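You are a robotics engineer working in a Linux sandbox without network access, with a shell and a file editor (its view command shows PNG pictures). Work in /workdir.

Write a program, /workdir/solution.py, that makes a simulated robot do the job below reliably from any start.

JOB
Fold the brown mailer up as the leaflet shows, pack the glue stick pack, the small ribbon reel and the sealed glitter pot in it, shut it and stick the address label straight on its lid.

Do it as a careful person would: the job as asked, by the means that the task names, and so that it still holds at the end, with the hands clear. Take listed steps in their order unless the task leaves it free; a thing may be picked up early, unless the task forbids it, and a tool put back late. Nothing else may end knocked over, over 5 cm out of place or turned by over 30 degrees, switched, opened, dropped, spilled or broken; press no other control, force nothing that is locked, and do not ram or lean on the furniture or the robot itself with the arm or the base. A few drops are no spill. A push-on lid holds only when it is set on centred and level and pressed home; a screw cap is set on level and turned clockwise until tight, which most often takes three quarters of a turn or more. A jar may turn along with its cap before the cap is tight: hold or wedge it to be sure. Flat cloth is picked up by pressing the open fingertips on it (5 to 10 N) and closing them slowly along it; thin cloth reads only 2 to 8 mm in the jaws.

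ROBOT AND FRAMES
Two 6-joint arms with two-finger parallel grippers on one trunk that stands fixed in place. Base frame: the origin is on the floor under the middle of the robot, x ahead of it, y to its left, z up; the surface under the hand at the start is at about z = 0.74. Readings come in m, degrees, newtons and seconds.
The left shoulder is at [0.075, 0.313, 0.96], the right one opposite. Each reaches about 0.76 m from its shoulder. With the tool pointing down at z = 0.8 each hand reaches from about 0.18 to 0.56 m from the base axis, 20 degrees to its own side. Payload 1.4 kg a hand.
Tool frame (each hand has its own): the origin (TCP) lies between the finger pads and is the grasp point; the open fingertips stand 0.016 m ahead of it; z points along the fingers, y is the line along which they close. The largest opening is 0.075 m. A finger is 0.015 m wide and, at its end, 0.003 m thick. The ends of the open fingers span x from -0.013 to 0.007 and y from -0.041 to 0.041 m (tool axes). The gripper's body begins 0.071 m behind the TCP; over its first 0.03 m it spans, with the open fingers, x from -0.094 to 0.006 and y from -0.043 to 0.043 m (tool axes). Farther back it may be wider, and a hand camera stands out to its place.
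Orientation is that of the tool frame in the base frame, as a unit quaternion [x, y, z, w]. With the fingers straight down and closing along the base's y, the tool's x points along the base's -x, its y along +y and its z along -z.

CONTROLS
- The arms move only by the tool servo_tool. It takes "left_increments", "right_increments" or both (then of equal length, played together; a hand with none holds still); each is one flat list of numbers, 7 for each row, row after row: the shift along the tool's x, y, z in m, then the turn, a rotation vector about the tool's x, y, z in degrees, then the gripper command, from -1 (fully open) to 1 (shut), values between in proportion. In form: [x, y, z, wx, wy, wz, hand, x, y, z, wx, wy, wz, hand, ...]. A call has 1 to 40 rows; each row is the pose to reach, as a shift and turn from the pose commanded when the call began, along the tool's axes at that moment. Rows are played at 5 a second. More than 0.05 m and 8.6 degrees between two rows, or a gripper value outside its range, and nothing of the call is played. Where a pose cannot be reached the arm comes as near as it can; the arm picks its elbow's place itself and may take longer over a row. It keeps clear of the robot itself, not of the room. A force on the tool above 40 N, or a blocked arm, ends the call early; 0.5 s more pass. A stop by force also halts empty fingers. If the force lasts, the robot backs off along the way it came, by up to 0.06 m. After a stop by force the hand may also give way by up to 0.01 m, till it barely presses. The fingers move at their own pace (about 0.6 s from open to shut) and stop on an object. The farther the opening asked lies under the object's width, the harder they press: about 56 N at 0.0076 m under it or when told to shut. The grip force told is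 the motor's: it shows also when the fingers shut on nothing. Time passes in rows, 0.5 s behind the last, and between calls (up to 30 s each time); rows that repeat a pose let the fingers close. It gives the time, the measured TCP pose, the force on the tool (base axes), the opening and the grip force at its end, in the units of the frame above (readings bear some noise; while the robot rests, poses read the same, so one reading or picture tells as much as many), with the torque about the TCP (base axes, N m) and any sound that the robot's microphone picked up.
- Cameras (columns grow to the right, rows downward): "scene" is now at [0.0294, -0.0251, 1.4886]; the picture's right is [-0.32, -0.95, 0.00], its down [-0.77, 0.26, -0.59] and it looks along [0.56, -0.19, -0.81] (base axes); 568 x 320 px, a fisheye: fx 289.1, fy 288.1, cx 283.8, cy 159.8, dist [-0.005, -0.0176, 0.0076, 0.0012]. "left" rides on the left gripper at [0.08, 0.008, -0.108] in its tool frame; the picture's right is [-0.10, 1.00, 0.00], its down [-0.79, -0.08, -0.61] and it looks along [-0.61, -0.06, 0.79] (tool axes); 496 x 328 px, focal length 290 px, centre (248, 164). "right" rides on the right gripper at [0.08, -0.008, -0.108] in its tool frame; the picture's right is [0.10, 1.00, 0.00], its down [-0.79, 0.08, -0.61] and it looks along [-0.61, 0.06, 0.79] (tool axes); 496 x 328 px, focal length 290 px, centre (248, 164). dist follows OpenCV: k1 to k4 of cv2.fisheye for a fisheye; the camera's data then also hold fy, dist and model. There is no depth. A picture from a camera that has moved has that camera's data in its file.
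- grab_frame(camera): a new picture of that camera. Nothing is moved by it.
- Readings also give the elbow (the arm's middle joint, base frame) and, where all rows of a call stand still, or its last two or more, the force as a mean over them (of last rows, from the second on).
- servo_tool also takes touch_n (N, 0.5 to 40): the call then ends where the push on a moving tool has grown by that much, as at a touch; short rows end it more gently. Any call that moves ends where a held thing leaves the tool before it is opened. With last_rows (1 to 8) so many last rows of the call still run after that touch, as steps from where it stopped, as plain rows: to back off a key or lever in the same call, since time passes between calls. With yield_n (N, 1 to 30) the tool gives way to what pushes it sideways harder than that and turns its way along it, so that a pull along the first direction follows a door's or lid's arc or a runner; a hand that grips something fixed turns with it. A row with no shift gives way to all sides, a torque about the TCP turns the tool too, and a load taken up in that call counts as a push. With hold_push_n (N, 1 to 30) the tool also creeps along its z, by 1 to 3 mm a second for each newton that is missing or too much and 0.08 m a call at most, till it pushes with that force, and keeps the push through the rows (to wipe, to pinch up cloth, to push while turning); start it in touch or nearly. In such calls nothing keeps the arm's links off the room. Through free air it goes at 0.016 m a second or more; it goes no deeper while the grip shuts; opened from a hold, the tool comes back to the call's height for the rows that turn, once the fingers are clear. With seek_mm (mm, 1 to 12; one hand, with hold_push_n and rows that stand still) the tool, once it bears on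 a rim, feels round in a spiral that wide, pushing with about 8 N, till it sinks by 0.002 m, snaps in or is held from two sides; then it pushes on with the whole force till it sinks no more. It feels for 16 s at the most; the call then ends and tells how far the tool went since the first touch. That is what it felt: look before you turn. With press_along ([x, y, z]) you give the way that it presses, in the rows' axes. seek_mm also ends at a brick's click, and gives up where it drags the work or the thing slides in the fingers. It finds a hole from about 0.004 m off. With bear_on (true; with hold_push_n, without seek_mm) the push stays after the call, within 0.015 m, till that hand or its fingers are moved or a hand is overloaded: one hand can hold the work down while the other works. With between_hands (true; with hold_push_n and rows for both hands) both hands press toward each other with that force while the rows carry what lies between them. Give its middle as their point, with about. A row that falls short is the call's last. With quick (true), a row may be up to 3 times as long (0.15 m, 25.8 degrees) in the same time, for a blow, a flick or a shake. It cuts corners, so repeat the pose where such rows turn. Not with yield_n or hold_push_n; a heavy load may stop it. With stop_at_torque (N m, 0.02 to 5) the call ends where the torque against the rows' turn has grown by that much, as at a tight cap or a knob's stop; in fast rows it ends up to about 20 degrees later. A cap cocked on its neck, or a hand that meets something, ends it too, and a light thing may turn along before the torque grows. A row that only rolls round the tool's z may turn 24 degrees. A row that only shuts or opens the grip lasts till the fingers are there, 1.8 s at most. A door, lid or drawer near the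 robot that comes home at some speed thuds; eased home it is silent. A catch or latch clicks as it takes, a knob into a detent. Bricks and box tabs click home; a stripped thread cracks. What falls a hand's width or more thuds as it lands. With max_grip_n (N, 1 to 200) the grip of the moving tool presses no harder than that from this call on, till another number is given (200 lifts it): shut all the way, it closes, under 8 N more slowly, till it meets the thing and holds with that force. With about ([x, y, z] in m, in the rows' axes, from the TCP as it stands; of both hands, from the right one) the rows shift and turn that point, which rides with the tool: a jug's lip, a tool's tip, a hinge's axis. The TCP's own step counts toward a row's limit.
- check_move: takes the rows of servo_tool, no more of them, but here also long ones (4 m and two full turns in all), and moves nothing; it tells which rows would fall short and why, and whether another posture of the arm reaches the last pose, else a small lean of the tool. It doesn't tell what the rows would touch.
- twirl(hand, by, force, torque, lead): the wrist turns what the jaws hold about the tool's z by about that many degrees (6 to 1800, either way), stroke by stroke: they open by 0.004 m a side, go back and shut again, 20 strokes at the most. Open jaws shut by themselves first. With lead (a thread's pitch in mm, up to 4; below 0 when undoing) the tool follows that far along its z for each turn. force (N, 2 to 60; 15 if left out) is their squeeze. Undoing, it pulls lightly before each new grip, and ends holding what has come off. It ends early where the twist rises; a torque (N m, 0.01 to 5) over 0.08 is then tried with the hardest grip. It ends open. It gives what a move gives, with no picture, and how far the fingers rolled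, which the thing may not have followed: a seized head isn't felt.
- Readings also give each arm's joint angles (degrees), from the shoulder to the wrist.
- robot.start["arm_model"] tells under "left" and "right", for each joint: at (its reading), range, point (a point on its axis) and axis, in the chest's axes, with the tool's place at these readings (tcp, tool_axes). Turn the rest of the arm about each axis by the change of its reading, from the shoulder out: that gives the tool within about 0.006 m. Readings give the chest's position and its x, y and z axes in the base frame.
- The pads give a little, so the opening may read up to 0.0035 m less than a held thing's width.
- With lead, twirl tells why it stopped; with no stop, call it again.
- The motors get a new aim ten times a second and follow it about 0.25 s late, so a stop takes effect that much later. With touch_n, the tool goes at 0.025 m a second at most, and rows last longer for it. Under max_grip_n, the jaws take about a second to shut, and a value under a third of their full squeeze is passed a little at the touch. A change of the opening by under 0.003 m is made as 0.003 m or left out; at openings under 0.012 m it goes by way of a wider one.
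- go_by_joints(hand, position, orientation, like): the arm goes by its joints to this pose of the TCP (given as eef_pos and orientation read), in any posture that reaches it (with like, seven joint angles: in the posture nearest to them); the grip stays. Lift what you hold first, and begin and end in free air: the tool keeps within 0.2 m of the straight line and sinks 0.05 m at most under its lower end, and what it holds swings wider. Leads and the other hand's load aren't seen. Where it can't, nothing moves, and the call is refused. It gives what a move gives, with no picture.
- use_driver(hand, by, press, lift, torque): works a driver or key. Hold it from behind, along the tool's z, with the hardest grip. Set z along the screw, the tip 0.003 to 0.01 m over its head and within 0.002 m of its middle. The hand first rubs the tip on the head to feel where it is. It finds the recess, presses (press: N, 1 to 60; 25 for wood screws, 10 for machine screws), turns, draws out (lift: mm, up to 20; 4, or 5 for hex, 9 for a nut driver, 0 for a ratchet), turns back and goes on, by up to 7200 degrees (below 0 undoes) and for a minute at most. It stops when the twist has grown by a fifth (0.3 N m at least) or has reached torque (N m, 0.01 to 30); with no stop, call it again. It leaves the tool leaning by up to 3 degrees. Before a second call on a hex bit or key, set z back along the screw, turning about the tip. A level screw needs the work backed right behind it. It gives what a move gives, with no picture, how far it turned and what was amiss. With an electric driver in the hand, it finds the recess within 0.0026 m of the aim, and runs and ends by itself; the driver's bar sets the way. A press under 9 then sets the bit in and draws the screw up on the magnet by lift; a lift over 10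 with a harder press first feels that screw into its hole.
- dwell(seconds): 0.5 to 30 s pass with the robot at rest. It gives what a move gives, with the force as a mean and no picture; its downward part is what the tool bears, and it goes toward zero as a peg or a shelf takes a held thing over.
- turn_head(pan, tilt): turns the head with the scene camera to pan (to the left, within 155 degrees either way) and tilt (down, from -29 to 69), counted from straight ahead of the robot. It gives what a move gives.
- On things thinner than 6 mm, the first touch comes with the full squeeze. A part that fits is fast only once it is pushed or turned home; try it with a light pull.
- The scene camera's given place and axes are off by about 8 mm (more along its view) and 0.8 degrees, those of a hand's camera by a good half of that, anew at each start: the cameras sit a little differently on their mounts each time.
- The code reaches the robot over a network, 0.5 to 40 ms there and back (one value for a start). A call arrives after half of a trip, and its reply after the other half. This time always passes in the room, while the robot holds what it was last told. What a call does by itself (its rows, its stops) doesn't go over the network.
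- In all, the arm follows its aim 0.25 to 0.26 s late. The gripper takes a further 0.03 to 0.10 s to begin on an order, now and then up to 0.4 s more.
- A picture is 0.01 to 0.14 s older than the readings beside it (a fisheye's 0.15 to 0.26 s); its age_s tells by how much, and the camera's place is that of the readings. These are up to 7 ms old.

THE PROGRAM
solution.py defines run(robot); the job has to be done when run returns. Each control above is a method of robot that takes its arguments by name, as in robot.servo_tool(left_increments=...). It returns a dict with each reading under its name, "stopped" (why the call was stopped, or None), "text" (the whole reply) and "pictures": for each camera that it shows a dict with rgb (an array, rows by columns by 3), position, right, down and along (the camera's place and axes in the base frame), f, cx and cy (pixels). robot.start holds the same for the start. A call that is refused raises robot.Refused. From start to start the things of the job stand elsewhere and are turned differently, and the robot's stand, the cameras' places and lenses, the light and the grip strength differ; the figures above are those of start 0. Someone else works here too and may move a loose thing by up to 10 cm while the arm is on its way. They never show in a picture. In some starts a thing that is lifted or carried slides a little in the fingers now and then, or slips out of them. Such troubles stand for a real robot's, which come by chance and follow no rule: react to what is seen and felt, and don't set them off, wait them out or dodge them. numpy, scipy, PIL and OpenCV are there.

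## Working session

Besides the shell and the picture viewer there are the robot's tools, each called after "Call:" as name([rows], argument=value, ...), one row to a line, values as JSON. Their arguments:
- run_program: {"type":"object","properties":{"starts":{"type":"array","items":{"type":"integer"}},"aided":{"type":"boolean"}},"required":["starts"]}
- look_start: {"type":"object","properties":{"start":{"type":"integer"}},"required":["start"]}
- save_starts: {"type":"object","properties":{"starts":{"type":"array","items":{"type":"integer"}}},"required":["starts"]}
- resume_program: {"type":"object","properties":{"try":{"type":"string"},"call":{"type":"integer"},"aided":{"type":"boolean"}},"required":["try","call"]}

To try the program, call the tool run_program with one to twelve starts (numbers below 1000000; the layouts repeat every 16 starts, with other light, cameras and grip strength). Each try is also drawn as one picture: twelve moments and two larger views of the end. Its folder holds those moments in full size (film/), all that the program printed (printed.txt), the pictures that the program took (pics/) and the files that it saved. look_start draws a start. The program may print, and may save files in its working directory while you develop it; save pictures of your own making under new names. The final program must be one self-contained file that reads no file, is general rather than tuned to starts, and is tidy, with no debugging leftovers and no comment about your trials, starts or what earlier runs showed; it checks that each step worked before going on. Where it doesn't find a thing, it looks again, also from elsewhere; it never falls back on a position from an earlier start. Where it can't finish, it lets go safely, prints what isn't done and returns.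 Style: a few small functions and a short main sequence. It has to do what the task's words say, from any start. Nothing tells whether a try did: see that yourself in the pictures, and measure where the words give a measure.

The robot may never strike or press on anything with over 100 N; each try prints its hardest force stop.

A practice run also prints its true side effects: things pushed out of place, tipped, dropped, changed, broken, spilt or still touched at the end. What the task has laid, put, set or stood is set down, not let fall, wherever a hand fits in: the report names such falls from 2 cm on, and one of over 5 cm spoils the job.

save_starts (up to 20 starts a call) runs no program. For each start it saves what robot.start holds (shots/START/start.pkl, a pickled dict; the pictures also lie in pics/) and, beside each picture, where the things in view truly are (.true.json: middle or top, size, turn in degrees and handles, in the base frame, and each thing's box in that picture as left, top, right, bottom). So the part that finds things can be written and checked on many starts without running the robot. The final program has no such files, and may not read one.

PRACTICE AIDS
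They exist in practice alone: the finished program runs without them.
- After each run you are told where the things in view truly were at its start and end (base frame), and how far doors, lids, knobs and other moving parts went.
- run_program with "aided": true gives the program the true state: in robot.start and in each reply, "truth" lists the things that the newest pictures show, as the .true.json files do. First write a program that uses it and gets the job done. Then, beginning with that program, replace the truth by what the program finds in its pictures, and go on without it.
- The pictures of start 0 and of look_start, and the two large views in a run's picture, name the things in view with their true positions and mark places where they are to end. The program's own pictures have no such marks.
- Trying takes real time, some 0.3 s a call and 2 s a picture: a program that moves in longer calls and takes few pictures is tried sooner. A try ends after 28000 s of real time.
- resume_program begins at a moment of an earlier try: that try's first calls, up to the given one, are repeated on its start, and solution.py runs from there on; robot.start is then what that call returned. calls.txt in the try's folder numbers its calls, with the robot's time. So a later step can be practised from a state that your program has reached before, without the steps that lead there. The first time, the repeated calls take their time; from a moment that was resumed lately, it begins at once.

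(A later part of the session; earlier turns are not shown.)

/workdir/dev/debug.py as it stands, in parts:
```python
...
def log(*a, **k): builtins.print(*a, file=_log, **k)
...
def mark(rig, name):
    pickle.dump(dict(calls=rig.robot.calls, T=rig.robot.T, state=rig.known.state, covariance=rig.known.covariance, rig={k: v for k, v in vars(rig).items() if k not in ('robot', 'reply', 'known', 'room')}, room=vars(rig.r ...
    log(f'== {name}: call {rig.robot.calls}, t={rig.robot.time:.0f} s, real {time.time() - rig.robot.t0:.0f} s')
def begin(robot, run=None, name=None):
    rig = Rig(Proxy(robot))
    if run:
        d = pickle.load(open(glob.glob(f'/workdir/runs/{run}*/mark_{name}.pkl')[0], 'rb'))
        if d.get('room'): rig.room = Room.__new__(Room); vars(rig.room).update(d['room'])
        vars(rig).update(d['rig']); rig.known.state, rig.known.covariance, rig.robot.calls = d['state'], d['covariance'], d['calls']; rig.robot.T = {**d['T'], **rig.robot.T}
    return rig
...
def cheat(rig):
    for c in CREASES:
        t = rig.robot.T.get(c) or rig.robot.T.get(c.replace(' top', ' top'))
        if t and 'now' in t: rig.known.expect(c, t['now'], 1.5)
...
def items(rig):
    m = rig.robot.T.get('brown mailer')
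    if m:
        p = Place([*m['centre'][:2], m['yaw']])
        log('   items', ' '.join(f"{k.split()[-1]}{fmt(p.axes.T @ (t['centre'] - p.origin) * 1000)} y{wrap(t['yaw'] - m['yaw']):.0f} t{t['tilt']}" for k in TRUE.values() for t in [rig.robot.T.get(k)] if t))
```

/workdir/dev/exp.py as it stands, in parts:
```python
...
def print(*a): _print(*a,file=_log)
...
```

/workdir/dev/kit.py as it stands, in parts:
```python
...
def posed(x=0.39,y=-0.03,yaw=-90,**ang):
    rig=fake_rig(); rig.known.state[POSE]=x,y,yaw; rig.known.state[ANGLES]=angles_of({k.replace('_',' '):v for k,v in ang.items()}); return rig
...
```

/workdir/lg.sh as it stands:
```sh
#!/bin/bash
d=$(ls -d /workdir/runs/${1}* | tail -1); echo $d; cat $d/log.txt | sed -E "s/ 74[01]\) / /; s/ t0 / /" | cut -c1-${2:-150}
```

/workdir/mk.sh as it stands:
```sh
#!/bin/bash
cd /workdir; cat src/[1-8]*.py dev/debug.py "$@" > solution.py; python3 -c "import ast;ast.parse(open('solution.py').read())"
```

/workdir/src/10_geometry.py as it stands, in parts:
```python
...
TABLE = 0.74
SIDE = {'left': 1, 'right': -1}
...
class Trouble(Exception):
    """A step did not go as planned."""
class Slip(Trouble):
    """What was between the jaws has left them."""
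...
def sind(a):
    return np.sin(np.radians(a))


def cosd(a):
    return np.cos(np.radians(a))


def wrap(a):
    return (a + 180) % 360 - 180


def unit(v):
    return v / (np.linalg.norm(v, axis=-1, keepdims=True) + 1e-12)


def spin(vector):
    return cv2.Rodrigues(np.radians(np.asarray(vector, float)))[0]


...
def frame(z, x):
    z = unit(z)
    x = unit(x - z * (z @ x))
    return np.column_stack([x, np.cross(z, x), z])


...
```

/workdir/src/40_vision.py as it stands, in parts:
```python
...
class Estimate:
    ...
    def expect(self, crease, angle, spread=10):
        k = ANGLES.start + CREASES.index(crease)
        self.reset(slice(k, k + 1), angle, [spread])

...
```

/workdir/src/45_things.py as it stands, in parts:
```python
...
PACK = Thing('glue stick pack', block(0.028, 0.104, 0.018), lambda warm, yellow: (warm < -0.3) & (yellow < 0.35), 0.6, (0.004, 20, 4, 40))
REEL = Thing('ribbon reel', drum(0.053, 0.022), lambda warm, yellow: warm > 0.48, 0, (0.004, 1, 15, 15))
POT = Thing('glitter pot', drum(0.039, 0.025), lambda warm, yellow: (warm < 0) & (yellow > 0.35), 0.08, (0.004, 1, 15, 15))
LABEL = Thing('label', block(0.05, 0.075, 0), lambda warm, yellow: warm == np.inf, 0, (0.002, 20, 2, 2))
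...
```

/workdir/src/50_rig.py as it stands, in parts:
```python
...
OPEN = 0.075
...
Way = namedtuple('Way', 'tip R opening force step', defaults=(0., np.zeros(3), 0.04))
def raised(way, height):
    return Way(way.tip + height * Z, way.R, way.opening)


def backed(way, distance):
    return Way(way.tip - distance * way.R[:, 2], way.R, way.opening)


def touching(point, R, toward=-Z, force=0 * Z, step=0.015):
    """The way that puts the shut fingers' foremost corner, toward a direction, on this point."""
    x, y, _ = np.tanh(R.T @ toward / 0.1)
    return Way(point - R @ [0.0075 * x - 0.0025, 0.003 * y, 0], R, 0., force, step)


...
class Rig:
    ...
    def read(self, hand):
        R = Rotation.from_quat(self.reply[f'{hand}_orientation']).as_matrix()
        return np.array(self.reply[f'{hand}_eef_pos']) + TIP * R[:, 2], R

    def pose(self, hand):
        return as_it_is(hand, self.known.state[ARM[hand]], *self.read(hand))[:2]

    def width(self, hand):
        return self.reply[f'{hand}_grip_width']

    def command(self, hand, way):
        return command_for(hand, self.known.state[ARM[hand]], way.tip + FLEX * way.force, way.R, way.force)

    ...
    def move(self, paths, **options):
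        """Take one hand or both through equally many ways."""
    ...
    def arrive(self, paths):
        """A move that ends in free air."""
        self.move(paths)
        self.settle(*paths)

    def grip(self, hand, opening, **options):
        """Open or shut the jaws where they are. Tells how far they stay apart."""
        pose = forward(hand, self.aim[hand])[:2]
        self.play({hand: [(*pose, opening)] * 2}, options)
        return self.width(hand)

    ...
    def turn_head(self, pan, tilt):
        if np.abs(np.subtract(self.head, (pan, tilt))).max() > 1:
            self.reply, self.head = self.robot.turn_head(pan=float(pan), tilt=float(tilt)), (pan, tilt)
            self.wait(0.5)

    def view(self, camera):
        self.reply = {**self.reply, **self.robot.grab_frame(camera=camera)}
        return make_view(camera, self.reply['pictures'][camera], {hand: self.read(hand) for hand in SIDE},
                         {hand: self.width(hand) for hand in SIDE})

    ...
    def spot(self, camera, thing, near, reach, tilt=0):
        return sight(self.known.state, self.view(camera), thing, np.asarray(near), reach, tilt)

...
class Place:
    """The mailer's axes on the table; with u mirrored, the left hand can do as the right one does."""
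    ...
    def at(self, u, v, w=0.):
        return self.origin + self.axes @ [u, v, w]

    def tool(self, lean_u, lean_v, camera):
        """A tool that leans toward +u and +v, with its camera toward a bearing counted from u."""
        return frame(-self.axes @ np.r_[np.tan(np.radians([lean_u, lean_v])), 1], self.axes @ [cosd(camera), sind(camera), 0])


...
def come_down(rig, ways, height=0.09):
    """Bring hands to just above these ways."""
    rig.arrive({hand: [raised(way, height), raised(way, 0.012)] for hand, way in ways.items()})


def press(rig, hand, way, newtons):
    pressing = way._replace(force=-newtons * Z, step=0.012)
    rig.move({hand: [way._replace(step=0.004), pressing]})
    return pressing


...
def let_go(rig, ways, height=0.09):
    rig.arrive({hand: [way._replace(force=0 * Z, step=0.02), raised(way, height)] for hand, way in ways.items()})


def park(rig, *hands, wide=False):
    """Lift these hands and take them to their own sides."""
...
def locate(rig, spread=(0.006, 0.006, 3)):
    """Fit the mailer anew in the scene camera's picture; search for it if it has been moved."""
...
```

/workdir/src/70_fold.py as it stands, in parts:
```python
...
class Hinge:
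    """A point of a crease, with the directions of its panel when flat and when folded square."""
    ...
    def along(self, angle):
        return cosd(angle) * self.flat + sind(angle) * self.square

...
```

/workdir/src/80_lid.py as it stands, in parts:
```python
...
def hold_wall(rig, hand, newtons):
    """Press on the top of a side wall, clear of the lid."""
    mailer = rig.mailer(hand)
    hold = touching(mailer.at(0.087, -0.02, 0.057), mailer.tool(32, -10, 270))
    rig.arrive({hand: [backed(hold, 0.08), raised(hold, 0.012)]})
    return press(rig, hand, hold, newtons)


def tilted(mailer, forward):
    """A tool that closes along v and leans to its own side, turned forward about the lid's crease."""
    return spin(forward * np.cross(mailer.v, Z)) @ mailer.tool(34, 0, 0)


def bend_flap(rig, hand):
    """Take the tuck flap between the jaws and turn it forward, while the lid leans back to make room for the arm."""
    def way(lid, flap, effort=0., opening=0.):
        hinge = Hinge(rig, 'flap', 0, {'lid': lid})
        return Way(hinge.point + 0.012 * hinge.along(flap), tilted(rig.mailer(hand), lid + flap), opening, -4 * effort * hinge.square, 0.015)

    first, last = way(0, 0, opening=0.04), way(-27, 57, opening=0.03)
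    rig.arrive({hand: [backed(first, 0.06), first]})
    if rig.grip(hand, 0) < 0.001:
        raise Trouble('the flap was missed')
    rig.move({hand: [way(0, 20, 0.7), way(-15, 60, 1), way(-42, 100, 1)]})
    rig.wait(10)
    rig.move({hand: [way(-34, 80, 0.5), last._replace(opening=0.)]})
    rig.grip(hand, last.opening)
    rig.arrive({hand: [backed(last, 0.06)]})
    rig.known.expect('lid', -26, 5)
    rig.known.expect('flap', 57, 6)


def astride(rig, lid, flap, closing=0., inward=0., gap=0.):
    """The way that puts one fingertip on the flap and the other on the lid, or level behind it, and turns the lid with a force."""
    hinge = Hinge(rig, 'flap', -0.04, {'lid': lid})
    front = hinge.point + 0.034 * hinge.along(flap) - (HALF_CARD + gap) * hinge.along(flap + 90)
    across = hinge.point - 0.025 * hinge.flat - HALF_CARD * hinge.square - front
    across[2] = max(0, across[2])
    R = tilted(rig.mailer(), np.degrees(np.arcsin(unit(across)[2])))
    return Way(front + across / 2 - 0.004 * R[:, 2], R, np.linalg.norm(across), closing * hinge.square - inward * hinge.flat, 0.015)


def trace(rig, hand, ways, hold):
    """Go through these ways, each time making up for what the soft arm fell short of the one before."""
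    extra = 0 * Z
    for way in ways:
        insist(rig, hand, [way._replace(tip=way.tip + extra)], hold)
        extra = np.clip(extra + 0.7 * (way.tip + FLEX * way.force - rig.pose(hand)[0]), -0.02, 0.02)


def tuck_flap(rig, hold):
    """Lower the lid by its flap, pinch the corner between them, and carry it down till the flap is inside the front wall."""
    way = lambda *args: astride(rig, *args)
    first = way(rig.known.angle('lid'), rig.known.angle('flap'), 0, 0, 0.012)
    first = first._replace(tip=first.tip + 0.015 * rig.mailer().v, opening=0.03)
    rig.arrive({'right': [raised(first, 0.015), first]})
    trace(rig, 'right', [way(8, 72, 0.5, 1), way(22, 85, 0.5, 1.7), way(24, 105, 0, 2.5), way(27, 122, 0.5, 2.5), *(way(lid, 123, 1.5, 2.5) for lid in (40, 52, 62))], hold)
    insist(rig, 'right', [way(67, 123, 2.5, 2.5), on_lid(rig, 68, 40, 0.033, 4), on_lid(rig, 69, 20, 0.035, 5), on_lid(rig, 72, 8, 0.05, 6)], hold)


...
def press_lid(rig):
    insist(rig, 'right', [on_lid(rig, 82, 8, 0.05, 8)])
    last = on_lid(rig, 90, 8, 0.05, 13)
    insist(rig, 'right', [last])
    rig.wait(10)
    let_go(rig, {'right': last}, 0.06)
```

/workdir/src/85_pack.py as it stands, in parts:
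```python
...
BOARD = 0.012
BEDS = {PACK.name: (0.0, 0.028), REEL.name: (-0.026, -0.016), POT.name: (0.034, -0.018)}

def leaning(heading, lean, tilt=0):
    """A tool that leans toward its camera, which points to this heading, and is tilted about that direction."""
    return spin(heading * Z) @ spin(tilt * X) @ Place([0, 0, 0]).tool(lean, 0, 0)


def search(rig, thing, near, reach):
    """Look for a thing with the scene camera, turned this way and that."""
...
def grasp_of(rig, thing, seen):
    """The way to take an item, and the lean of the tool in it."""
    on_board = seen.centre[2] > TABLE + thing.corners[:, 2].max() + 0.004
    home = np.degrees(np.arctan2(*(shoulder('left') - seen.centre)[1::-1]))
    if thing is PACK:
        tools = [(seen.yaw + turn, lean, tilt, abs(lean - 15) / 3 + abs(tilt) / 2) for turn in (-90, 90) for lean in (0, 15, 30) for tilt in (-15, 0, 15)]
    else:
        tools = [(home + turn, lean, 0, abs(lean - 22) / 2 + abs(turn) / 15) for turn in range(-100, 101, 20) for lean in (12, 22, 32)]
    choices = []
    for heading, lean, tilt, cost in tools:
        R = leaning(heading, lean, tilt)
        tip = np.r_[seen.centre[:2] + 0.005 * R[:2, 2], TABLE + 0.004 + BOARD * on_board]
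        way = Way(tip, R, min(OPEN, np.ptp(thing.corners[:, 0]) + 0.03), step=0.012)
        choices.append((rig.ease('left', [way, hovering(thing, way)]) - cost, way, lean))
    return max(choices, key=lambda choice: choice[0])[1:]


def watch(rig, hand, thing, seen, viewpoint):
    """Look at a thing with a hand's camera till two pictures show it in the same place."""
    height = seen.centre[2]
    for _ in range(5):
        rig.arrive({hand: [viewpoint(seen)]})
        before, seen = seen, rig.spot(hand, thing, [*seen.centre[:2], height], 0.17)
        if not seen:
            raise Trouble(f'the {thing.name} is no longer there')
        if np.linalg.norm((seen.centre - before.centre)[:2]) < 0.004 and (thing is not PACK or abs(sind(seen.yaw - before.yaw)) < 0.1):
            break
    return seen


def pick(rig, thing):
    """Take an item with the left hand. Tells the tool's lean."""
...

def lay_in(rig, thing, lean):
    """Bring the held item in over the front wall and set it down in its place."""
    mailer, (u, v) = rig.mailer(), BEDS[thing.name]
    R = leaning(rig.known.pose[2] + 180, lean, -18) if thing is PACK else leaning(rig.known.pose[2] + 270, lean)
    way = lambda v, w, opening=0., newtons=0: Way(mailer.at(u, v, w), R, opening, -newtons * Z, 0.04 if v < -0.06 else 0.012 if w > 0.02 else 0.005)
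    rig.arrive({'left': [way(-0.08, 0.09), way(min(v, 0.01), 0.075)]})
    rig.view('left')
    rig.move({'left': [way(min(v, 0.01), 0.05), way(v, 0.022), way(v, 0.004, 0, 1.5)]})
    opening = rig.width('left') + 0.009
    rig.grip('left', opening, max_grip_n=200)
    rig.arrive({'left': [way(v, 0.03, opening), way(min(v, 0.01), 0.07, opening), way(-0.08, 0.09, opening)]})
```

```bash
cd /workdir && python3 - <<'E'
import re
p='src/85_pack.py'; s=open(p).read()
s=s.replace("BEDS = {PACK.name: (0.0, 0.028), REEL.name: (-0.026, -0.016), POT.name: (0.034, -0.018)}","BEDS = {PACK.name: (0.0, 0.03), REEL.name: (-0.024, -0.012), POT.name: (0.037, -0.015)}")
s=s.replace("tip = np.r_[seen.centre[:2] + 0.005 * R[:2, 2], TABLE + 0.004 + BOARD * on_board]","tip = np.r_[seen.centre[:2] + (0.007 * R[:, 2] + 0.004 * R[:, 0])[:2], TABLE + 0.004 + BOARD * on_board]")
s=s[:s.index('def lay_in')]+'''def lay_in(rig, thing, lean):
    """Bring the held item in over the front wall and set it down in its place, clear of those that lie there."""
    mailer, (u, v) = rig.mailer(), BEDS[thing.name]
    R = leaning(rig.known.pose[2] + 180, lean, -18) if thing is PACK else leaning(rig.known.pose[2] + 270, lean)
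    way = lambda u, v, w, step, opening=0., newtons=0: Way(mailer.at(u, v, w), R, opening, -newtons * Z, step)
    rig.arrive({'left': [way(u / 2, -0.08, 0.08, 0.03), way(u / 2, -0.002, 0.072, 0.02)]})
    if rig.width('left') < 0.01:
        raise Slip(f'the {thing.name} slipped out')
    for short in 0.006, 0.014:
        rig.move({'left': [way(u / 2, -0.002, 0.038, 0.012), way(u, v - short, 0.034, 0.012), way(u, v - short, 0.004, 0.005, 0, 1)]})
        if rig.pose('left')[0][2] < TABLE + 0.018:
            break
    rig.move({'left': [way(u, v, 0.004, 0.005, 0, 1)]})
    opening = rig.width('left') + 0.008
    rig.grip('left', opening, max_grip_n=200)
    rig.arrive({'left': [way(u, v - 0.003, 0.034, 0.012, opening), way(u / 2, -0.01, 0.07, 0.02, opening), way(u / 2, -0.08, 0.09, 0.04, opening)]})
'''
open(p,'w').write(s)
p='src/80_lid.py'; s=open(p).read()
s=s.replace("first, last = way(0, 0, opening=0.04), way(-27, 57, opening=0.03)","first, last = way(0, 0, opening=0.04), way(-40, 57, opening=0.03)")
s=s.replace("way(-15, 60, 1), way(-42, 100, 1)]})","way(-15, 60, 1), way(-42, 85, 1), way(-70, 100, 1)]})")
s=s.replace("[way(-34, 80, 0.5), last","[way(-55, 80, 0.5), last").replace("rig.known.expect('lid', -26, 5)","rig.known.expect('lid', -36, 5)")
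s=s.replace("trace(rig, 'right', [way(8, 72, 0.5, 1),","trace(rig, 'right', [way(-12, 63, 0.5, 0.3), way(8, 72, 0.5, 1),")
open(p,'w').write(s)
open('src/88_label.py','w').write('''

# ---------------------------------------------------------------- the label

FEEDER_TOP, LID_TOP = 0.075, 0.0555
LABEL_U = 0.02    # the leaflet shows the label this far to the right of the lid's middle
BITE = 0.014      # how far the label's free end goes between the jaws
DIP = 30          # the slope at which the label is brought onto the lid


def pincer(place, dip, swing):
    """A tool that closes from above and below, points along v, is swung to the left and then dipped."""
    return spin(-dip * place.u) @ spin(swing * Z) @ frame(place.v, -place.u)


def label_way(mailer, height, swing, shift=(0, 0)):
    """The way that holds the label's near end at this height over the lid, with its far end over or on its place."""
    free = 0.075 - BITE
    v = 0.038 - np.sqrt(free ** 2 - min(height, free * sind(DIP)) ** 2)
    return Way(mailer.at(LABEL_U + 0.004 + shift[0], v + shift[1], LID_TOP + height), pincer(mailer, DIP, swing), step=0.005)


def label_grasp(rig, seen):
    """The way to take the label by its free end, and the tool's swing, with which the lid is in reach too."""
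    label, choices = Place([*seen.centre[:2], seen.yaw]), []
    for swing in 20, 30, 40:
        low = label_way(rig.mailer(), 0.005, swing)
        for dip in 25, 35, 45:
            way = Way(label.at(0.004, BITE - 0.0375, FEEDER_TOP - 0.001), pincer(label, dip, swing), 0.03, step=0.012)
            ease = rig.ease('right', [way, backed(way, 0.05), raised(way, 0.05), low, backed(low, 0.03)])
            choices.append((ease - dip / 5 - abs(swing - 30) / 5, way, swing))
    return max(choices, key=lambda choice: choice[0])[1:]


def peel_label(rig):
    """Take the label off its feeder. Tells the tool's swing."""
    park(rig, 'right', wide=True)
    seen = search(rig, LABEL, [0.45, -0.35, TABLE + FEEDER_TOP], 0.3)

    def viewpoint(seen):
        label = Place([*seen.centre[:2], seen.yaw])
        ways = [Way(label.at(0, -0.05, FEEDER_TOP + 0.05), label.tool(lean, -40, 270), OPEN) for lean in (0, 15, -15, 30)]
        return max(ways, key=lambda way: rig.ease('right', [way]))

    way, swing = label_grasp(rig, watch(rig, 'right', LABEL, seen, viewpoint)._replace(yaw=seen.yaw))
    rig.arrive({'right': [backed(way, 0.045)._replace(step=0.04), way]})
    rig.grip('right', 0)
    rig.arrive({'right': [Way(way.tip + height * Z, way.R, step=0.008) for height in (0.02, 0.05)]})
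    return swing


def line_up_label(rig, swing):
    """Hold the label over the lid and correct its place by the scene camera. Tells the swing and the shift."""
    mailer, shift = rig.mailer(), np.zeros(2)
    rig.turn_head(0, 62)
    for _ in range(4):
        way = label_way(mailer, 0.045, swing, shift)._replace(step=0.03)
        rig.arrive({'right': [way]})
        due = rig.pose('right')[0] + (0.0375 - BITE) * (cosd(DIP) * mailer.v - sind(DIP) * Z) - 0.004 * mailer.u
        seen = rig.spot('scene', LABEL, due, 0.08, -DIP)
        if not seen:
            raise Trouble('the label is not in the hand')
        missed, turn = (due - seen.centre) @ mailer.axes[:, :2] - shift, wrap(2 * (rig.known.pose[2] - seen.yaw)) / 2
        swing, shift = swing + turn, shift + missed + [(0.0375 - BITE) * sind(turn), 0]
        if abs(turn) < 2 and np.abs(missed).max() < 0.003:
            break
    return swing, shift


def lay_label(rig, swing, shift):
    """Lay the label down from its far end, hold that with the other hand, and draw the fingers out."""
    mailer = rig.mailer()
    ways = [label_way(mailer, height, swing, shift) for height in (0.032, 0.02, 0.01, 0.006)]
    rig.move({'right': ways})
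    hold = touching(mailer.at(LABEL_U, 0.02, LID_TOP), mailer.tool(-30, 0, 270))
    come_down(rig, {'left': hold})
    press(rig, 'left', hold, 6)
    loose = ways[-1]._replace(tip=ways[-1].tip + 0.007 * spin(-DIP * mailer.u) @ Z, opening=0.014)
    out = loose._replace(tip=loose.tip + 0.022 * mailer.u - 0.014 * mailer.v + 0.003 * Z)
    rig.arrive({'right': [loose, out, out._replace(tip=out.tip + 0.04 * mailer.u + 0.005 * Z, step=0.012)]})
    let_go(rig, {'left': hold}, 0.02)
    park(rig, 'right')


def rub_label(rig):
    """Press the label on all over."""
    mailer = rig.mailer()
    for v, u in (0.026, 0.012), (0.026, -0.012), (0, -0.012), (0, 0.012), (-0.026, 0.012), (-0.026, -0.012):
        dab = touching(mailer.at(LABEL_U + u, v, LID_TOP), mailer.tool(-20, -10, 270))
        rig.move({'left': [raised(dab, 0.012), dab._replace(step=0.004), dab._replace(force=-7 * Z), dab._replace(force=-7 * Z), raised(dab, 0.012)]})
    park(rig, 'left')
''')
p='src/85_pack.py'; s=open(p).read()
s=s.replace("(thing is not PACK or abs(sind(seen.yaw - before.yaw)) < 0.1)","(len(thing.corners) > 8 or abs(sind(seen.yaw - before.yaw)) < 0.1)")
open(p,'w').write(s)
E
cat > dev/r28.py <<'E'
def test(robot):
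    rig = begin(robot, '077', 'wings'); cheat(rig)
    hold = hold_wall(rig, 'left', 14); bend_flap(rig, 'right'); let_go(rig, {'left': hold}, 0.03); park(rig, *SIDE); locate(rig)
    mark(rig, 'flap')
    for thing in PACK, REEL, POT:
        for _ in range(3):
            try: lean = pick(rig, thing); break
            except Trouble as t: log(t)
        lay_in(rig, thing, lean); rig.view('left'); park(rig, 'left'); locate(rig); items(rig)
    mark(rig, 'packed')
    rig.grip('left', 0)
    hold = hold_wall(rig, 'left', 20); tuck_flap(rig, hold); let_go(rig, {'left': hold}, 0.03); park(rig, 'left'); press_lid(rig); park(rig, 'right')
    rig.known.expect('lid', 91, 1); rig.known.expect('flap', 90, 1); locate(rig); items(rig)
    mark(rig, 'shut')
    swing = peel_label(rig); log('swing', swing)
    swing, shift = line_up_label(rig, swing); log(swing, shift * 1000)
    lay_label(rig, swing, shift); items(rig); rub_label(rig); rig.spot('scene', LABEL, rig.mailer().at(0.02, 0, LID_TOP), 0.08); items(rig)
E
./mk.sh dev/r28.py; grep -n "def test" -A6 dev/r2[2-4].py | head -40
```

```text
dev/r22.py:1:def test(robot):
dev/r22.py-2-    rig = begin(robot, '076', 'wings'); cheat(rig)
dev/r22.py-3-    for hand in 'left',:
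dev/r22.py-4-        hold = hold_middle(rig, OTHER[hand])
dev/r22.py-5-        bend_wing(rig, hand, hold)
dev/r22.py-6-        rig.arrive({OTHER[hand]: [hold._replace(force=0 * Z, step=0.02), backed(hold, 0.07), backed(hold, 0.16)]})
dev/r22.py-7-        park(rig, *SIDE); rig.grip(hand, 0)
--
dev/r23.py:1:def test(robot):
dev/r23.py-2-    rig = begin(robot, '077', 'flap')
dev/r23.py-3-    hold = hold_wall(rig, 'left', 20)
dev/r23.py-4-    tuck_flap(rig, hold)
dev/r23.py-5-    let_go(rig, {'left': hold}, 0.03); park(rig, 'left')
dev/r23.py-6-    press_lid(rig)
dev/r23.py-7-    park(rig, *SIDE); rig.wait(5)
--
dev/r24.py:1:def test(robot):
dev/r24.py-2-    rig = begin(robot, '084', 'shut')
dev/r24.py-3-    T = rig.robot.T
dev/r24.py-4-    l = T['address label']; p = Place([*l['centre'][:2], l['yaw']])
dev/r24.py-5-    for R, d in (p.tool(0, -10, 270), 0.06), (p.tool(0, -45, 270), 0.05), (p.tool(0, -55, 0), 0.05):
dev/r24.py-6-        w = Way(p.at(0, -0.03, 0.08) - d * R[:, 2], R, OPEN)
dev/r24.py-7-        rig.arrive({'right': [raised(w, 0.05), w]}); rig.view('right')
```

Call:
resume_program(try="077_start9", call=270, aided=true)

```text
start 9: the program ran to its end; ended at 731 s after 75 calls; force stops 0; side effects: order box left side is still touched; picture: runs/091_start9/film.png
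truly, at the start (base frame, m): brown mailer middle [0.428, 0.02, 0.741], turned -122.0 degrees; glue stick pack middle [0.567, 0.437, 0.757], turned -169.0 degrees; brown mailer inside top [0.431, 0.018, 0.743], turned -122.0 degrees; small ribbon reel middle [0.495, 0.286, 0.764], turned 36.0 degrees; sealed glitter pot middle [0.448, 0.405, 0.765], turned 146.0 degrees; address label middle [0.488, -0.289, 0.815], turned -122.0 degrees; label feeder middle [0.527, -0.314, 0.777], turned -122.0 degrees; brown mailer right inner wall middle [0.336, -0.128, 0.741], turned to -0.0 degrees (shut 90.0, open 0.0); brown mailer right wall top middle [0.351, -0.103, 0.741], turned to -0.0 degrees (shut 90.0, open 0.0); order parts board middle [0.49, 0.346, 0.746], turned -90.0 degrees; brown mailer right back ear middle [0.436, -0.112, 0.741], turned to 0.0 degrees (shut 90.0, open 0.0); brown mailer right outer wall middle [0.367, -0.078, 0.741], turned to -0.0 degrees (shut 90.0, open 0.0); brown mailer right lid wing middle [0.509, -0.144, 0.741], turned to 0.0 degrees (shut 90.0, open 0.0); brown mailer right front ear middle [0.306, -0.031, 0.741], turned to -0.0 degrees (shut 90.0, open 0.0)
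truly, at the end (base frame, m): brown mailer middle [0.408, -0.027, 0.741], turned -91.0 degrees; glue stick pack middle [0.432, -0.028, 0.752], turned 87.0 degrees; brown mailer inside top [0.412, -0.027, 0.743], turned -91.0 degrees; small ribbon reel middle [0.385, -0.001, 0.755], turned 26.0 degrees; sealed glitter pot middle [0.386, -0.063, 0.756], turned 127.0 degrees; address label middle [0.474, -0.299, 0.815], turned -114.0 degrees; brown mailer left wall top middle [0.408, 0.059, 0.795], turned to 88.0 degrees (shut 90.0, open 0.0); brown mailer left outer wall middle [0.409, 0.062, 0.768], turned to 89.5 degrees (shut 90.0, open 0.0); brown mailer left inner wall middle [0.408, 0.055, 0.769], turned to 91.3 degrees (shut 90.0, open 0.0); brown mailer left lid wing middle [0.477, 0.049, 0.846], turned to 91.1 degrees (shut 90.0, open 0.0); brown mailer front wall middle [0.356, -0.026, 0.768], turned to 89.9 degrees (shut 90.0, open 0.0); brown mailer back wall middle [0.459, -0.027, 0.768], turned to 89.3 degrees (shut 90.0, open 0.0); brown mailer lid middle [0.491, -0.028, 0.834], turned to -38.1 degrees (shut 90.0, open 0.0); brown mailer tuck flap middle [0.515, -0.028, 0.894], turned to 55.8 degrees (shut 90.0, open 0.0); brown mailer right inner wall middle [0.407, -0.108, 0.769], turned to 93.3 degrees (shut 90.0, open 0.0); brown mailer right wall top middle [0.407, -0.112, 0.795], turned to 85.9 degrees (shut 90.0, open 0.0)
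truly, parts that move: brown mailer right inner wall turns from 90 (shut) to 0 (open) degrees: -0 at the start, -0 to 93.3 on the way, 93.3 at the end; brown mailer right wall top turns from 90 (shut) to 0 (open) degrees: -0 at the start, -0 to 85.9 on the way, 85.9 at the end; brown mailer right back ear turns from 90 (shut) to 0 (open) degrees: 0 at the start, 0 to 0 on the way, 0 at the end; brown mailer right outer wall turns from 90 (shut) to 0 (open) degrees: -0 at the start, -0 to 89.5 on the way, 89.5 at the end; brown mailer right lid wing turns from 90 (shut) to 0 (open) degrees: 0 at the start, 0 to 91.1 on the way, 89.6 at the end; brown mailer right front ear turns from 90 (shut) to 0 (open) degrees: -0 at the start, -0 to -0 on the way, -0 at the end; brown mailer left wall top turns from 90 (shut) to 0 (open) degrees: 87.9 at the start, 87.9 to 88 on the way, 88 at the end; brown mailer left lid wing turns from 90 (shut) to 0 (open) degrees: 91.2 at the start, 91.1 to 91.2 on the way, 91.1 at the end
```

```bash
cd /workdir; ./lg.sh "" 170
```

```text
/workdir/runs/091_start9
271 arrive: l(-83 -19 72) e(2 -3 1) F(-1 -2 0) w0 | (392 -19 -91 back=90 front=90 LbackE=89 LfrontE=89 Linner=91 Louter=90 Ltop=88 Lwing=91 lid=1 RbackE=89 RfrontE=89 Rin
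272 press: l(-90 -16 53) e(-5 -0 -6) F(0 0 13) w0 | (392 -19 743) -91 t1 
273 arrive: r(-2 48 166) e(-2 -2 0) F(-1 0 1) w40 | (392 -19 742) -91 
274 grip r(-2 48 165) F(-1 1 1) w2.0/50N | (392 -19 742) -91 lid=0
275 bend_flap: r(0 143 98) e(0 5 -2) F(2 -2 2) w2/50N | (393 -19 742) -90 back=86 flap=99 lid=-65
276 wait 10 | (393 -19 742) -90 
277 bend_flap: r(-1 112 142) e(-1 1 -0) F(1 -1 -0) w2/50N | (393 -19 742) -90 back=89 flap=56 lid=-38
278 grip r(-1 112 143) F(1 -1 -1) w30.3/0N | (393 -19 742) -90 
279 arrive: r(32 97 189) e(-2 1 -1) F(0 -3 -1) w30 | (393 -19 742) -90 
280 arrive: l(-86 -12 90) e(-1 4 1) F(1 1 -1) w0 | (393 -19 -90 
281 arrive: l(-320 -158 189) e(-2 -2 -1) F(-0 -0 1) w0 r(289 -144 190) e(6 0 0) F(-1 0 1) w30 | (393 -19 -90 
282   look scene ok n387 0.83  (401 -20 -90) front=89~1 back=89~1 lid=-36~2 flap=51~2 LfrontE=89~2 LbackE=89~2 Louter=90~1 Ltop=87~1 Linner=91~1 Lwing=91~2 RfrontE=89~1 R
== flap: call 282, t=0 s, real 86 s
283 arrive: l(-536 -183 207) e(3 2 -3) F(3 -0 -1) w0 | (393 -19 -90 
286   spot scene glue stick pack: (571 430 761) y-78.9 f0.82 | (567 437 757) y-169 t21
287 arrive: l(-444 131 103) e(0 -1 3) F(1 -5 -1) w75 | (393 -19 -90 
288   spot left glue stick pack: (572 440 759) y-79.6 f0.89 | (567 437 757) y-169 t21
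289 arrive: l(-455 131 100) e(-1 -1 -0) F(2 -6 -1) w75 | (393 -19 -90 
290   spot left glue stick pack: (572 441 761) y-79.9 f0.93 | (567 437 757) y-169 t21
291 pick: l(-462 167 17) e(0 1 1) F(2 -5 1) w58 | (393 -19 -90 
292 grip l(-463 169 18) F(-2 6 2) w29.9/18N | (393 -19 -90 
293 arrive: l(-459 165 86) e(3 -1 -5) F(1 -5 -2) w30/19N | (393 -19 -90 
294 arrive: l(-3 2 74) e(-3 4 2) F(-3 -3 0) w30/18N | (393 -19 -90 
295 lay_in: l(2 25 11) e(2 1 7) F(-1 -3 5) w30/17N | (393 -19 -90 
296 lay_in: l(4 31 11) e(4 1 7) F(-3 -5 4) w30/18N | (400 -21 -90 
297 grip l(4 32 10) F(-0 -2 3) w37.7/0N | (400 -21 -90 
298 arrive: l(2 -76 89) e(2 4 -1) F(2 1 -1) w38 | (400 -21 -90 
300 arrive: l(-320 -157 189) e(-1 -4 -1) F(-0 -2 -2) w38 | (400 -21 -90 
301   look scene ok n384 0.85  (408 -22 -90) front=88~1 back=89~1 lid=-36~2 flap=51~2 LfrontE=89~2 LbackE=89~2 Louter=90~1 Ltop=87~1 Linner=90~1 Lwing=91~2 RfrontE=90~1 R
   items pack(1 25 12) y177 reel(-307 95 24) y126 t0 pot(-426 48 25) y-124 t0 label(278 74 75) y-24 t0
302 arrive: l(-538 -187 213) e(3 4 3) F(-2 2 0) w38 | (400 -21 -90 
303   spot scene ribbon reel: (509 287 761) y-90.0 f0.75 | (495 286 764) y36 t0
304 arrive: l(-308 71 100) e(2 -2 -2) F(1 -3 -1) w75 | (400 -21 -90 
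305   spot left ribbon reel: (506 286 763) y-90.1 f0.94 | (495 286 764) y36 t0
306 pick: l(-307 96 20) e(2 2 4) F(0 -3 1) w75 | (400 -21 -90 
307 grip l(-307 97 20) F(-0 -0 1) w0.0/0N | (400 -21 -90 
308 grip l(-308 97 20) F(-0 -2 1) w75.1/0N | (400 -21 -90 
the ribbon reel was missed
309 arrive: l(-540 -194 210) e(1 -2 0) F(3 -2 -1) w75 | (400 -21 -90 
310   spot scene ribbon reel: (550 373 762) y-32.3 f0.80 | (535 372 764) y37 t0
311 arrive: l(-392 113 108) e(-1 0 5) F(1 -4 -0) w75 | (400 -21 -90 
312   spot left ribbon reel: (545 373 764) y-90.0 f0.96 | (535 372 764) y37 t0
313 arrive: l(-390 107 100) e(1 -1 -3) F(-2 2 -0) w75 | (400 -21 -90 
314   spot left ribbon reel: (545 373 764) y-90.0 f0.96 | (535 372 764) y37 t0
315 pick: l(-397 135 22) e(-2 2 6) F(1 -4 1) w75 | (400 -21 -90 
316 grip l(-397 138 21) F(0 -0 1) w52.7/18N | (400 -21 -90 
317 arrive: l(-394 134 93) e(1 1 2) F(-0 2 -1) w53/18N | (400 -21 -90 
318 arrive: l(-16 -1 75) e(-4 1 3) F(-2 -4 -0) w53/18N | (400 -21 -90 
319 lay_in: l(-23 -20 11) e(1 -2 7) F(-2 -2 8) w53/18N | (399 -20 -91 
320 lay_in: l(-19 -9 11) e(5 3 7) F(-0 -2 3) w53/18N | (407 -25 -91 
321 grip l(-22 -11 4) F(-1 -1 4) w60.5/0N | (407 -25 -91 
322 arrive: l(-9 -80 88) e(3 0 -2) F(2 2 -1) w61 | (407 -25 -91 
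324 arrive: l(-322 -163 190) e(-1 -3 -0) F(0 2 -0) w61 | (407 -25 -91 
325   look scene ok n383 0.84  (415 -26 -92) front=88~1 back=89~1 lid=-35~1 flap=50~2 LfrontE=89~2 LbackE=89~2 Louter=90~1 Ltop=87~1 Linner=90~1 Lwing=91~2 RfrontE=90~1 R
   items pack(1 25 12) y177 reel(-25 -22 15) y117 t0 pot(-431 33 25) y-123 t0 label(273 72 75) y-23 t0
326 arrive: l(-540 -209 208) e(0 1 -2) F(3 -0 -1) w61 | (407 -25 -91 
327   spot scene glitter pot: (458 403 761) y-45.0 f0.94 | (448 405 765) y146 t0
328 arrive: l(-425 8 105) e(-2 -2 1) F(2 -3 -0) w75 | (407 -25 -91 
329   spot left glitter pot: (459 408 761) y-90.0 f0.98 | (448 405 765) y146 t0
330 arrive: l(-429 15 106) e(-1 4 1) F(0 -2 1) w75 | (407 -25 -91 
331   spot left glitter pot: (458 409 761) y-90.0 f0.98 | (448 405 765) y146 t0
332 pick: l(-435 32 17) e(0 2 1) F(-1 1 0) w69 | (407 -25 -91 
333 grip l(-436 32 17) F(-0 -1 2) w39.1/19N | (407 -25 -91 
334 arrive: l(-434 29 92) e(1 -1 1) F(1 -0 -2) w39/19N | (407 -25 -91 
335 arrive: l(17 -5 71) e(-1 -3 -1) F(-3 -3 -0) w39/19N | (407 -25 -91 
336 lay_in: l(37 -22 8) e(0 -1 4) F(3 1 4) w39/19N | (407 -25 -91 
337 lay_in: l(40 -15 8) e(3 -0 4) F(-1 -0 0) w39/19N | (408 -25 -91 
338 grip l(40 -15 6) F(-0 -1 0) w46.9/0N | (408 -27 -91 Rwing=90
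339 arrive: l(23 -79 89) e(4 1 -1) F(3 3 0) w47 | (408 -27 -91 
341 arrive: l(-325 -174 192) e(-4 -0 2) F(-0 3 0) w47 | (408 -27 -91 
342   look scene ok n382 0.84  (416 -28 -91) front=88~1 back=89~1 lid=-35~1 flap=50~1 LfrontE=89~2 LbackE=89~2 Louter=90~1 Ltop=87~1 Linner=90~1 Lwing=91~2 RfrontE=90~1 R
   items pack(1 24 12) y178 reel(-26 -23 15) y117 t0 pot(36 -21 16) y-142 t0 label(271 71 75) y-23 t0
== packed: call 342, t=0 s, real 296 s
343 grip l(-328 -173 192) F(0 -0 -0) w0.0/36N | (408 -27 -91 
344 arrive: l(-83 -19 69) e(2 -3 -2) F(-1 -2 0) w0 | (408 -27 -91 
345 press: l(-93 -19 50) e(-8 -3 -9) F(-1 -1 20) w0 | (408 -27 -91 
   !! a pose is out of reach {'right': [-29, -23]}
345 arrive: r(283 -162 191) e(320 -283 16) F(0 -0 0) w30 | (408 -27 -91 
Traceback (most recent call last):
  File "solution.py", line 1616, in run
    try: test(robot)
         ~~~~^^^^^^^
  File "solution.py", line 1644, in test
    hold = hold_wall(rig, 'left', 20); tuck_flap(rig, hold); let_go(rig, {'left': hold}, 0.03); park(rig, 'left'); press_lid(rig); park(rig, 'right')
                                       ~~~~~~~~~^^^^^^^^^^^
  File "solution.py", line 1344, in tuck_flap
    rig.arrive({'right': [raised(first, 0.015), first]})
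    ~~~~~~~~~~^^^^^^^^^^^^^^^^^^^^^^^^^^^^^^^^^^^^^^^^^^
  File "solution.py", line 678, in arrive
    self.move(paths)
    ~~~~~~~~~^^^^^^^
  File "solution.py", line 1576, in _dbg_move
    try: _move(rig, paths, *a, **k)
         ~~~~~^^^^^^^^^^^^^^^^^^^^^
  File "solution.py", line 642, in move
    raise Trouble('a pose is out of reach')
<run_path>.Trouble: a pose is out of reach
```

```bash
cd /workdir && python3 - <<'E'
p='src/85_pack.py'; s=open(p).read()
s=s.replace("BEDS = {PACK.name: (0.0, 0.03), REEL.name: (-0.024, -0.012), POT.name: (0.037, -0.015)}","BEDS = {PACK.name: (0.0, 0.029), REEL.name: (-0.024, -0.001), POT.name: (0.037, -0.003)}")
s=s.replace("""    for short in 0.006, 0.014:
        rig.move({'left': [way(u / 2, -0.002, 0.038, 0.012), way(u, v - short, 0.034, 0.012), way(u, v - short, 0.004, 0.005, 0, 1)]})
        if rig.pose('left')[0][2] < TABLE + 0.018:
            break
    rig.move({'left': [way(u, v, 0.004, 0.005, 0, 1)]})
""","""    for short in 0.013, 0.021:
        rig.move({'left': [way(u / 2, -0.002, 0.038, 0.012), way(u, v - short, 0.034, 0.012), way(u, v - short, 0.014, 0.005)]})
        if rig.pose('left')[0][2] < TABLE + 0.022:
            break
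    rig.move({'left': [way(u, v, 0.016, 0.005), way(u, v, 0.004, 0.005, 0, 0.5)]})
""")
open(p,'w').write(s)
p='src/80_lid.py'; s=open(p).read()
s=s.replace("""    R = tilted(rig.mailer(), np.degrees(np.arcsin(unit(across)[2])))""","""    R = tilted(rig.mailer(), max(np.degrees(np.arcsin(unit(across)[2])), 5 - 0.6 * lid))""")
open(p,'w').write(s)
E
cat > dev/k25.py <<'E'
exec(open('/workdir/dev/kit.py').read())
BOX={'front':89,'back':90,'front ear':89,'back ear':89,'outer':90,'top':90,'inner':90,'wing':91,'lid':-38,'flap':56}
for x,y in (0.38,-0.13),(0.38,0.02),(0.41,-0.13),(0.41,-0.03),(0.41,0.02),(0.43,0.02):
    rig=posed(x,y,-90,**BOX); m=rig.mailer(); o=[]
    first = astride(rig,-38,56,0,0,0.012); first = first._replace(tip=first.tip + 0.015 * m.v, opening=0.03)
    ws=[backed(first,0.04),first,astride(rig,-12,63,.5,.3),astride(rig,8,72,.5,1),astride(rig,22,85,.5,1.7)]
    def way(lid, flap, effort=0., opening=0.):
        hinge = Hinge(rig, 'flap', 0, {'lid': lid})
        return Way(hinge.point + 0.012 * hinge.along(flap), tilted(m, lid + flap), opening, -4 * effort * hinge.square, 0.015)
    print(x,y,[round(rig.command('right',w)[1]) for w in ws],[round(rig.command('right',w)[1]) for w in (backed(way(0,0),0.06),way(0,0),way(0,20,.7),way(-15,60,1),way(-42,85,1),way(-70,100,1),way(-55,80,.5),way(-40,57))], rig.command('right',first)[0].round())
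E
python3 dev/k25.py
```

```text
0.38 -0.13 [47, 49, 49, 39, 46] [19, 33, 47, 36, 42, 43, 44, 45] [ 22.  18. 105.  19.  68. -69.]
0.38 0.02 [62, 63, 50, 42, 49] [27, 38, 66, 54, 56, 58, 60, 59] [ 39.  34.  83.  22.  79. -55.]
0.41 -0.13 [45, 47, 46, 36, 43] [15, 29, 46, 42, 41, 42, 43, 44] [ 20.  24.  97.  22.  67. -71.]
0.41 -0.03 [56, 57, 48, 38, 46] [21, 33, 58, 51, 50, 53, 54, 56] [ 32.  33.  84.  23.  74. -61.]
0.41 0.02 [60, 57, 46, 36, 45] [21, 32, 63, 55, 54, 57, 58, 54] [ 37.  40.  73.  26.  78. -57.]
0.43 0.02 [56, 50, 42, 32, 41] [16, 28, 62, 54, 53, 56, 57, 48] [ 36.  44.  66.  29.  77. -58.]
```

```bash
cd /workdir && for d in runs/02[4-8]*; do echo $d $(stat -c %y $d/solution.py | cut -c12-19) $(stat -c %y $d/log.txt | cut -c12-19) $(stat -c %y $d/film.png | cut -c12-19) $(grep "==" $d/log.txt | tail -1); done; ls -la --time-style=full-iso runs/028_start4 | head -8; grep -h "^==" runs/0[3-9]*/log.txt | tail -40; tail -3 runs/091*/calls.txt | cut -c1-200; nproc
```

```text
runs/024_start9 10:01:56 10:10:39 00:00:00
runs/025_start9 10:24:00 10:28:12 00:00:00 == calibrated: call 27, t=0 s, real 80 s
runs/026_start9 10:29:58 10:33:04 00:00:00
runs/027_start9 10:34:05 10:35:58 00:00:00
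runs/028_start0 10:39:47 10:41:09 00:00:00 == calibrated: call 26, t=46 s, real 82 s
runs/028_start1 10:40:39 10:41:09 00:00:00
runs/028_start2 10:40:36 10:41:07 00:00:00
runs/028_start3 10:40:35 10:41:09 00:00:00
runs/028_start4 10:39:44 10:41:07 00:00:00 == calibrated: call 26, t=46 s, real 81 s
runs/028_start5 10:40:33 10:41:47 00:00:00 == calibrated: call 26, t=45 s, real 73 s
runs/028_start6 10:39:45 10:41:07 00:00:00 == calibrated: call 26, t=46 s, real 81 s
runs/028_start7 10:39:45 10:41:11 00:00:00 == calibrated: call 26, t=47 s, real 85 s
total 6924
drwxr-xr-x  4 agent agent    4096 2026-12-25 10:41:19.545258001 +0000 .
drwxr-xr-x 99 agent agent    4096 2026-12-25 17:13:36.998118276 +0000 ..
-rw-r--r--  1 agent agent     527 1970-01-01 00:00:00.000000000 +0000 calls.txt
drwxr-xr-x  2 agent agent    4096 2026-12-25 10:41:19.537258000 +0000 film
-rw-r--r--  1 agent agent 1155268 1970-01-01 00:00:00.000000000 +0000 film.png
-rw-r--r--  1 agent agent    1391 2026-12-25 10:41:07.464632718 +0000 log.txt
-rw-r--r--  1 agent agent   34908 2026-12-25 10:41:07.464632718 +0000 mark_calibrated.pkl
== front: call 84, t=0 s, real 169 s
== back: call 62, t=152 s, real 68 s
== leant: call 82, t=0 s, real 40 s
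== front: call 92, t=0 s, real 103 s
== ears: call 119, t=326 s, real 205 s
== gripped: call 130, t=347 s, real 256 s
== creased: call 140, t=360 s, real 293 s
== square: call 148, t=375 s, real 327 s
== creased: call 140, t=360 s, real 37 s
== square: call 148, t=375 s, real 73 s
== rolled: call 158, t=390 s, real 115 s
== pinched: call 160, t=392 s, real 121 s
== side: call 162, t=393 s, real 127 s
== pinched: call 162, t=394 s, real 7 s
== side: call 168, t=0 s, real 87 s
== side: call 174, t=0 s, real 119 s
== started: call 184, t=445 s, real 93 s
== gripped: call 188, t=456 s, real 125 s
== started: call 186, t=448 s, real 89 s
== gripped: call 190, t=459 s, real 114 s
== creased: call 198, t=469 s, real 147 s
== sides: call 223, t=0 s, real 238 s
== rolled: call 205, t=479 s, real 30 s
== sides: call 225, t=0 s, real 113 s
== sides: call 222, t=0 s, real 112 s
== sides: call 218, t=0 s, real 99 s
== wings: call 252, t=0 s, real 205 s
== wings: call 270, t=0 s, real 90 s
== flap: call 283, t=0 s, real 197 s
== shut: call 302, t=0 s, real 132 s
== shut: call 308, t=0 s, real 131 s
== shut: call 306, t=0 s, real 167 s
== peeled: call 321, t=0 s, real 63 s
== laid: call 335, t=0 s, real 68 s
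== flap: call 282, t=0 s, real 111 s
== pack: call 299, t=0 s, real 188 s
== reel: call 323, t=0 s, real 88 s
== pot: call 340, t=0 s, real 151 s
== flap: call 282, t=0 s, real 86 s
== packed: call 342, t=0 s, real 296 s
343 725.6 s servo_tool
344 728.0 s servo_tool
345 731.1 s servo_tool
2
```

```bash
cd /workdir && python3 - <<'E'
p='src/80_lid.py'; s=open(p).read()
s=s.replace("rig.arrive({'right': [raised(first, 0.015), first]})","rig.arrive({'right': [backed(first, 0.07), first]})")
open(p,'w').write(s)
E
cat > dev/r29.py <<'E'
def test(robot):
    rig = begin(robot, '091', 'packed')
    rig.grip('left', 0)
    hold = hold_wall(rig, 'left', 20); tuck_flap(rig, hold); let_go(rig, {'left': hold}, 0.03); park(rig, 'left'); press_lid(rig); park(rig, 'right')
    rig.known.expect('lid', 91, 1); rig.known.expect('flap', 90, 1); locate(rig); items(rig)
    mark(rig, 'shut')
    swing = peel_label(rig); log('swing', swing)
    swing, shift = line_up_label(rig, swing); log(swing, shift * 1000)
    lay_label(rig, swing, shift); items(rig); rub_label(rig); rig.spot('scene', LABEL, rig.mailer().at(0.02, 0, LID_TOP), 0.08); items(rig)
E
./mk.sh dev/r29.py
```

```text
(no output)
```

Call:
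resume_program(try="091_start9", call=342, aided=true)

```text
start 9: the program ran to its end; ended at 789 s after 37 calls; force stops 0; side effects: order label is still touched; order box lid is still touched; picture: runs/092_start9/film.png
truly, at the start (base frame, m): brown mailer middle [0.428, 0.02, 0.741], turned -122.0 degrees; glue stick pack middle [0.567, 0.437, 0.757], turned -169.0 degrees; brown mailer inside top [0.431, 0.018, 0.743], turned -122.0 degrees; small ribbon reel middle [0.495, 0.286, 0.764], turned 36.0 degrees; sealed glitter pot middle [0.448, 0.405, 0.765], turned 146.0 degrees; address label middle [0.488, -0.289, 0.815], turned -122.0 degrees; label feeder middle [0.527, -0.314, 0.777], turned -122.0 degrees; brown mailer right inner wall middle [0.336, -0.128, 0.741], turned to -0.0 degrees (shut 90.0, open 0.0); brown mailer right wall top middle [0.351, -0.103, 0.741], turned to -0.0 degrees (shut 90.0, open 0.0); order parts board middle [0.49, 0.346, 0.746], turned -90.0 degrees; brown mailer right back ear middle [0.436, -0.112, 0.741], turned to 0.0 degrees (shut 90.0, open 0.0); brown mailer right outer wall middle [0.367, -0.078, 0.741], turned to -0.0 degrees (shut 90.0, open 0.0); brown mailer right lid wing middle [0.509, -0.144, 0.741], turned to 0.0 degrees (shut 90.0, open 0.0); brown mailer right front ear middle [0.306, -0.031, 0.741], turned to -0.0 degrees (shut 90.0, open 0.0)
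truly, at the end (base frame, m): brown mailer middle [0.418, -0.023, 0.741], turned -88.0 degrees; glue stick pack middle [0.442, -0.023, 0.752], turned 89.0 degrees; brown mailer inside top [0.422, -0.023, 0.743], turned -88.0 degrees; sealed glitter pot middle [0.397, -0.062, 0.756], turned 130.0 degrees; address label middle [0.425, -0.047, 0.829], turned -90.0 degrees; brown mailer tuck flap middle [0.357, -0.025, 0.833], turned to 44.8 degrees (shut 90.0, open 0.0); brown mailer lid middle [0.423, -0.023, 0.817], turned to 61.8 degrees (shut 90.0, open 0.0); brown mailer right wall top middle [0.42, -0.108, 0.795], turned to 85.9 degrees (shut 90.0, open 0.0); brown mailer front wall middle [0.367, -0.025, 0.768], turned to 90.8 degrees (shut 90.0, open 0.0); brown mailer right outer wall middle [0.42, -0.112, 0.768], turned to 89.5 degrees (shut 90.0, open 0.0); brown mailer back wall middle [0.469, -0.022, 0.768], turned to 91.2 degrees (shut 90.0, open 0.0); brown mailer left lid wing middle [0.412, 0.053, 0.8], turned to 91.0 degrees (shut 90.0, open 0.0); brown mailer left wall top middle [0.415, 0.062, 0.795], turned to 87.8 degrees (shut 90.0, open 0.0); brown mailer left outer wall middle [0.415, 0.065, 0.768], turned to 89.5 degrees (shut 90.0, open 0.0); label feeder middle [0.516, -0.317, 0.777], turned -114.0 degrees; order parts board middle [0.49, 0.346, 0.746], turned -90.0 degrees
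truly, parts that move: brown mailer right inner wall turns from 90 (shut) to 0 (open) degrees: -0 at the start, -0 to 93.3 on the way, 93.3 at the end; brown mailer right wall top turns from 90 (shut) to 0 (open) degrees: -0 at the start, -0 to 85.9 on the way, 85.9 at the end; brown mailer right back ear turns from 90 (shut) to 0 (open) degrees: 0 at the start, 0 to 0 on the way, 0 at the end; brown mailer right outer wall turns from 90 (shut) to 0 (open) degrees: -0 at the start, -0 to 89.5 on the way, 89.5 at the end; brown mailer right lid wing turns from 90 (shut) to 0 (open) degrees: 0 at the start, 0 to 91.1 on the way, 89.5 at the end; brown mailer right front ear turns from 90 (shut) to 0 (open) degrees: -0 at the start, -0 to -0 on the way, -0 at the end; brown mailer left wall top turns from 90 (shut) to 0 (open) degrees: 87.9 at the start, 87.8 to 88 on the way, 87.8 at the end; brown mailer left lid wing turns from 90 (shut) to 0 (open) degrees: 91.2 at the start, 91 to 91.2 on the way, 91 at the end
```

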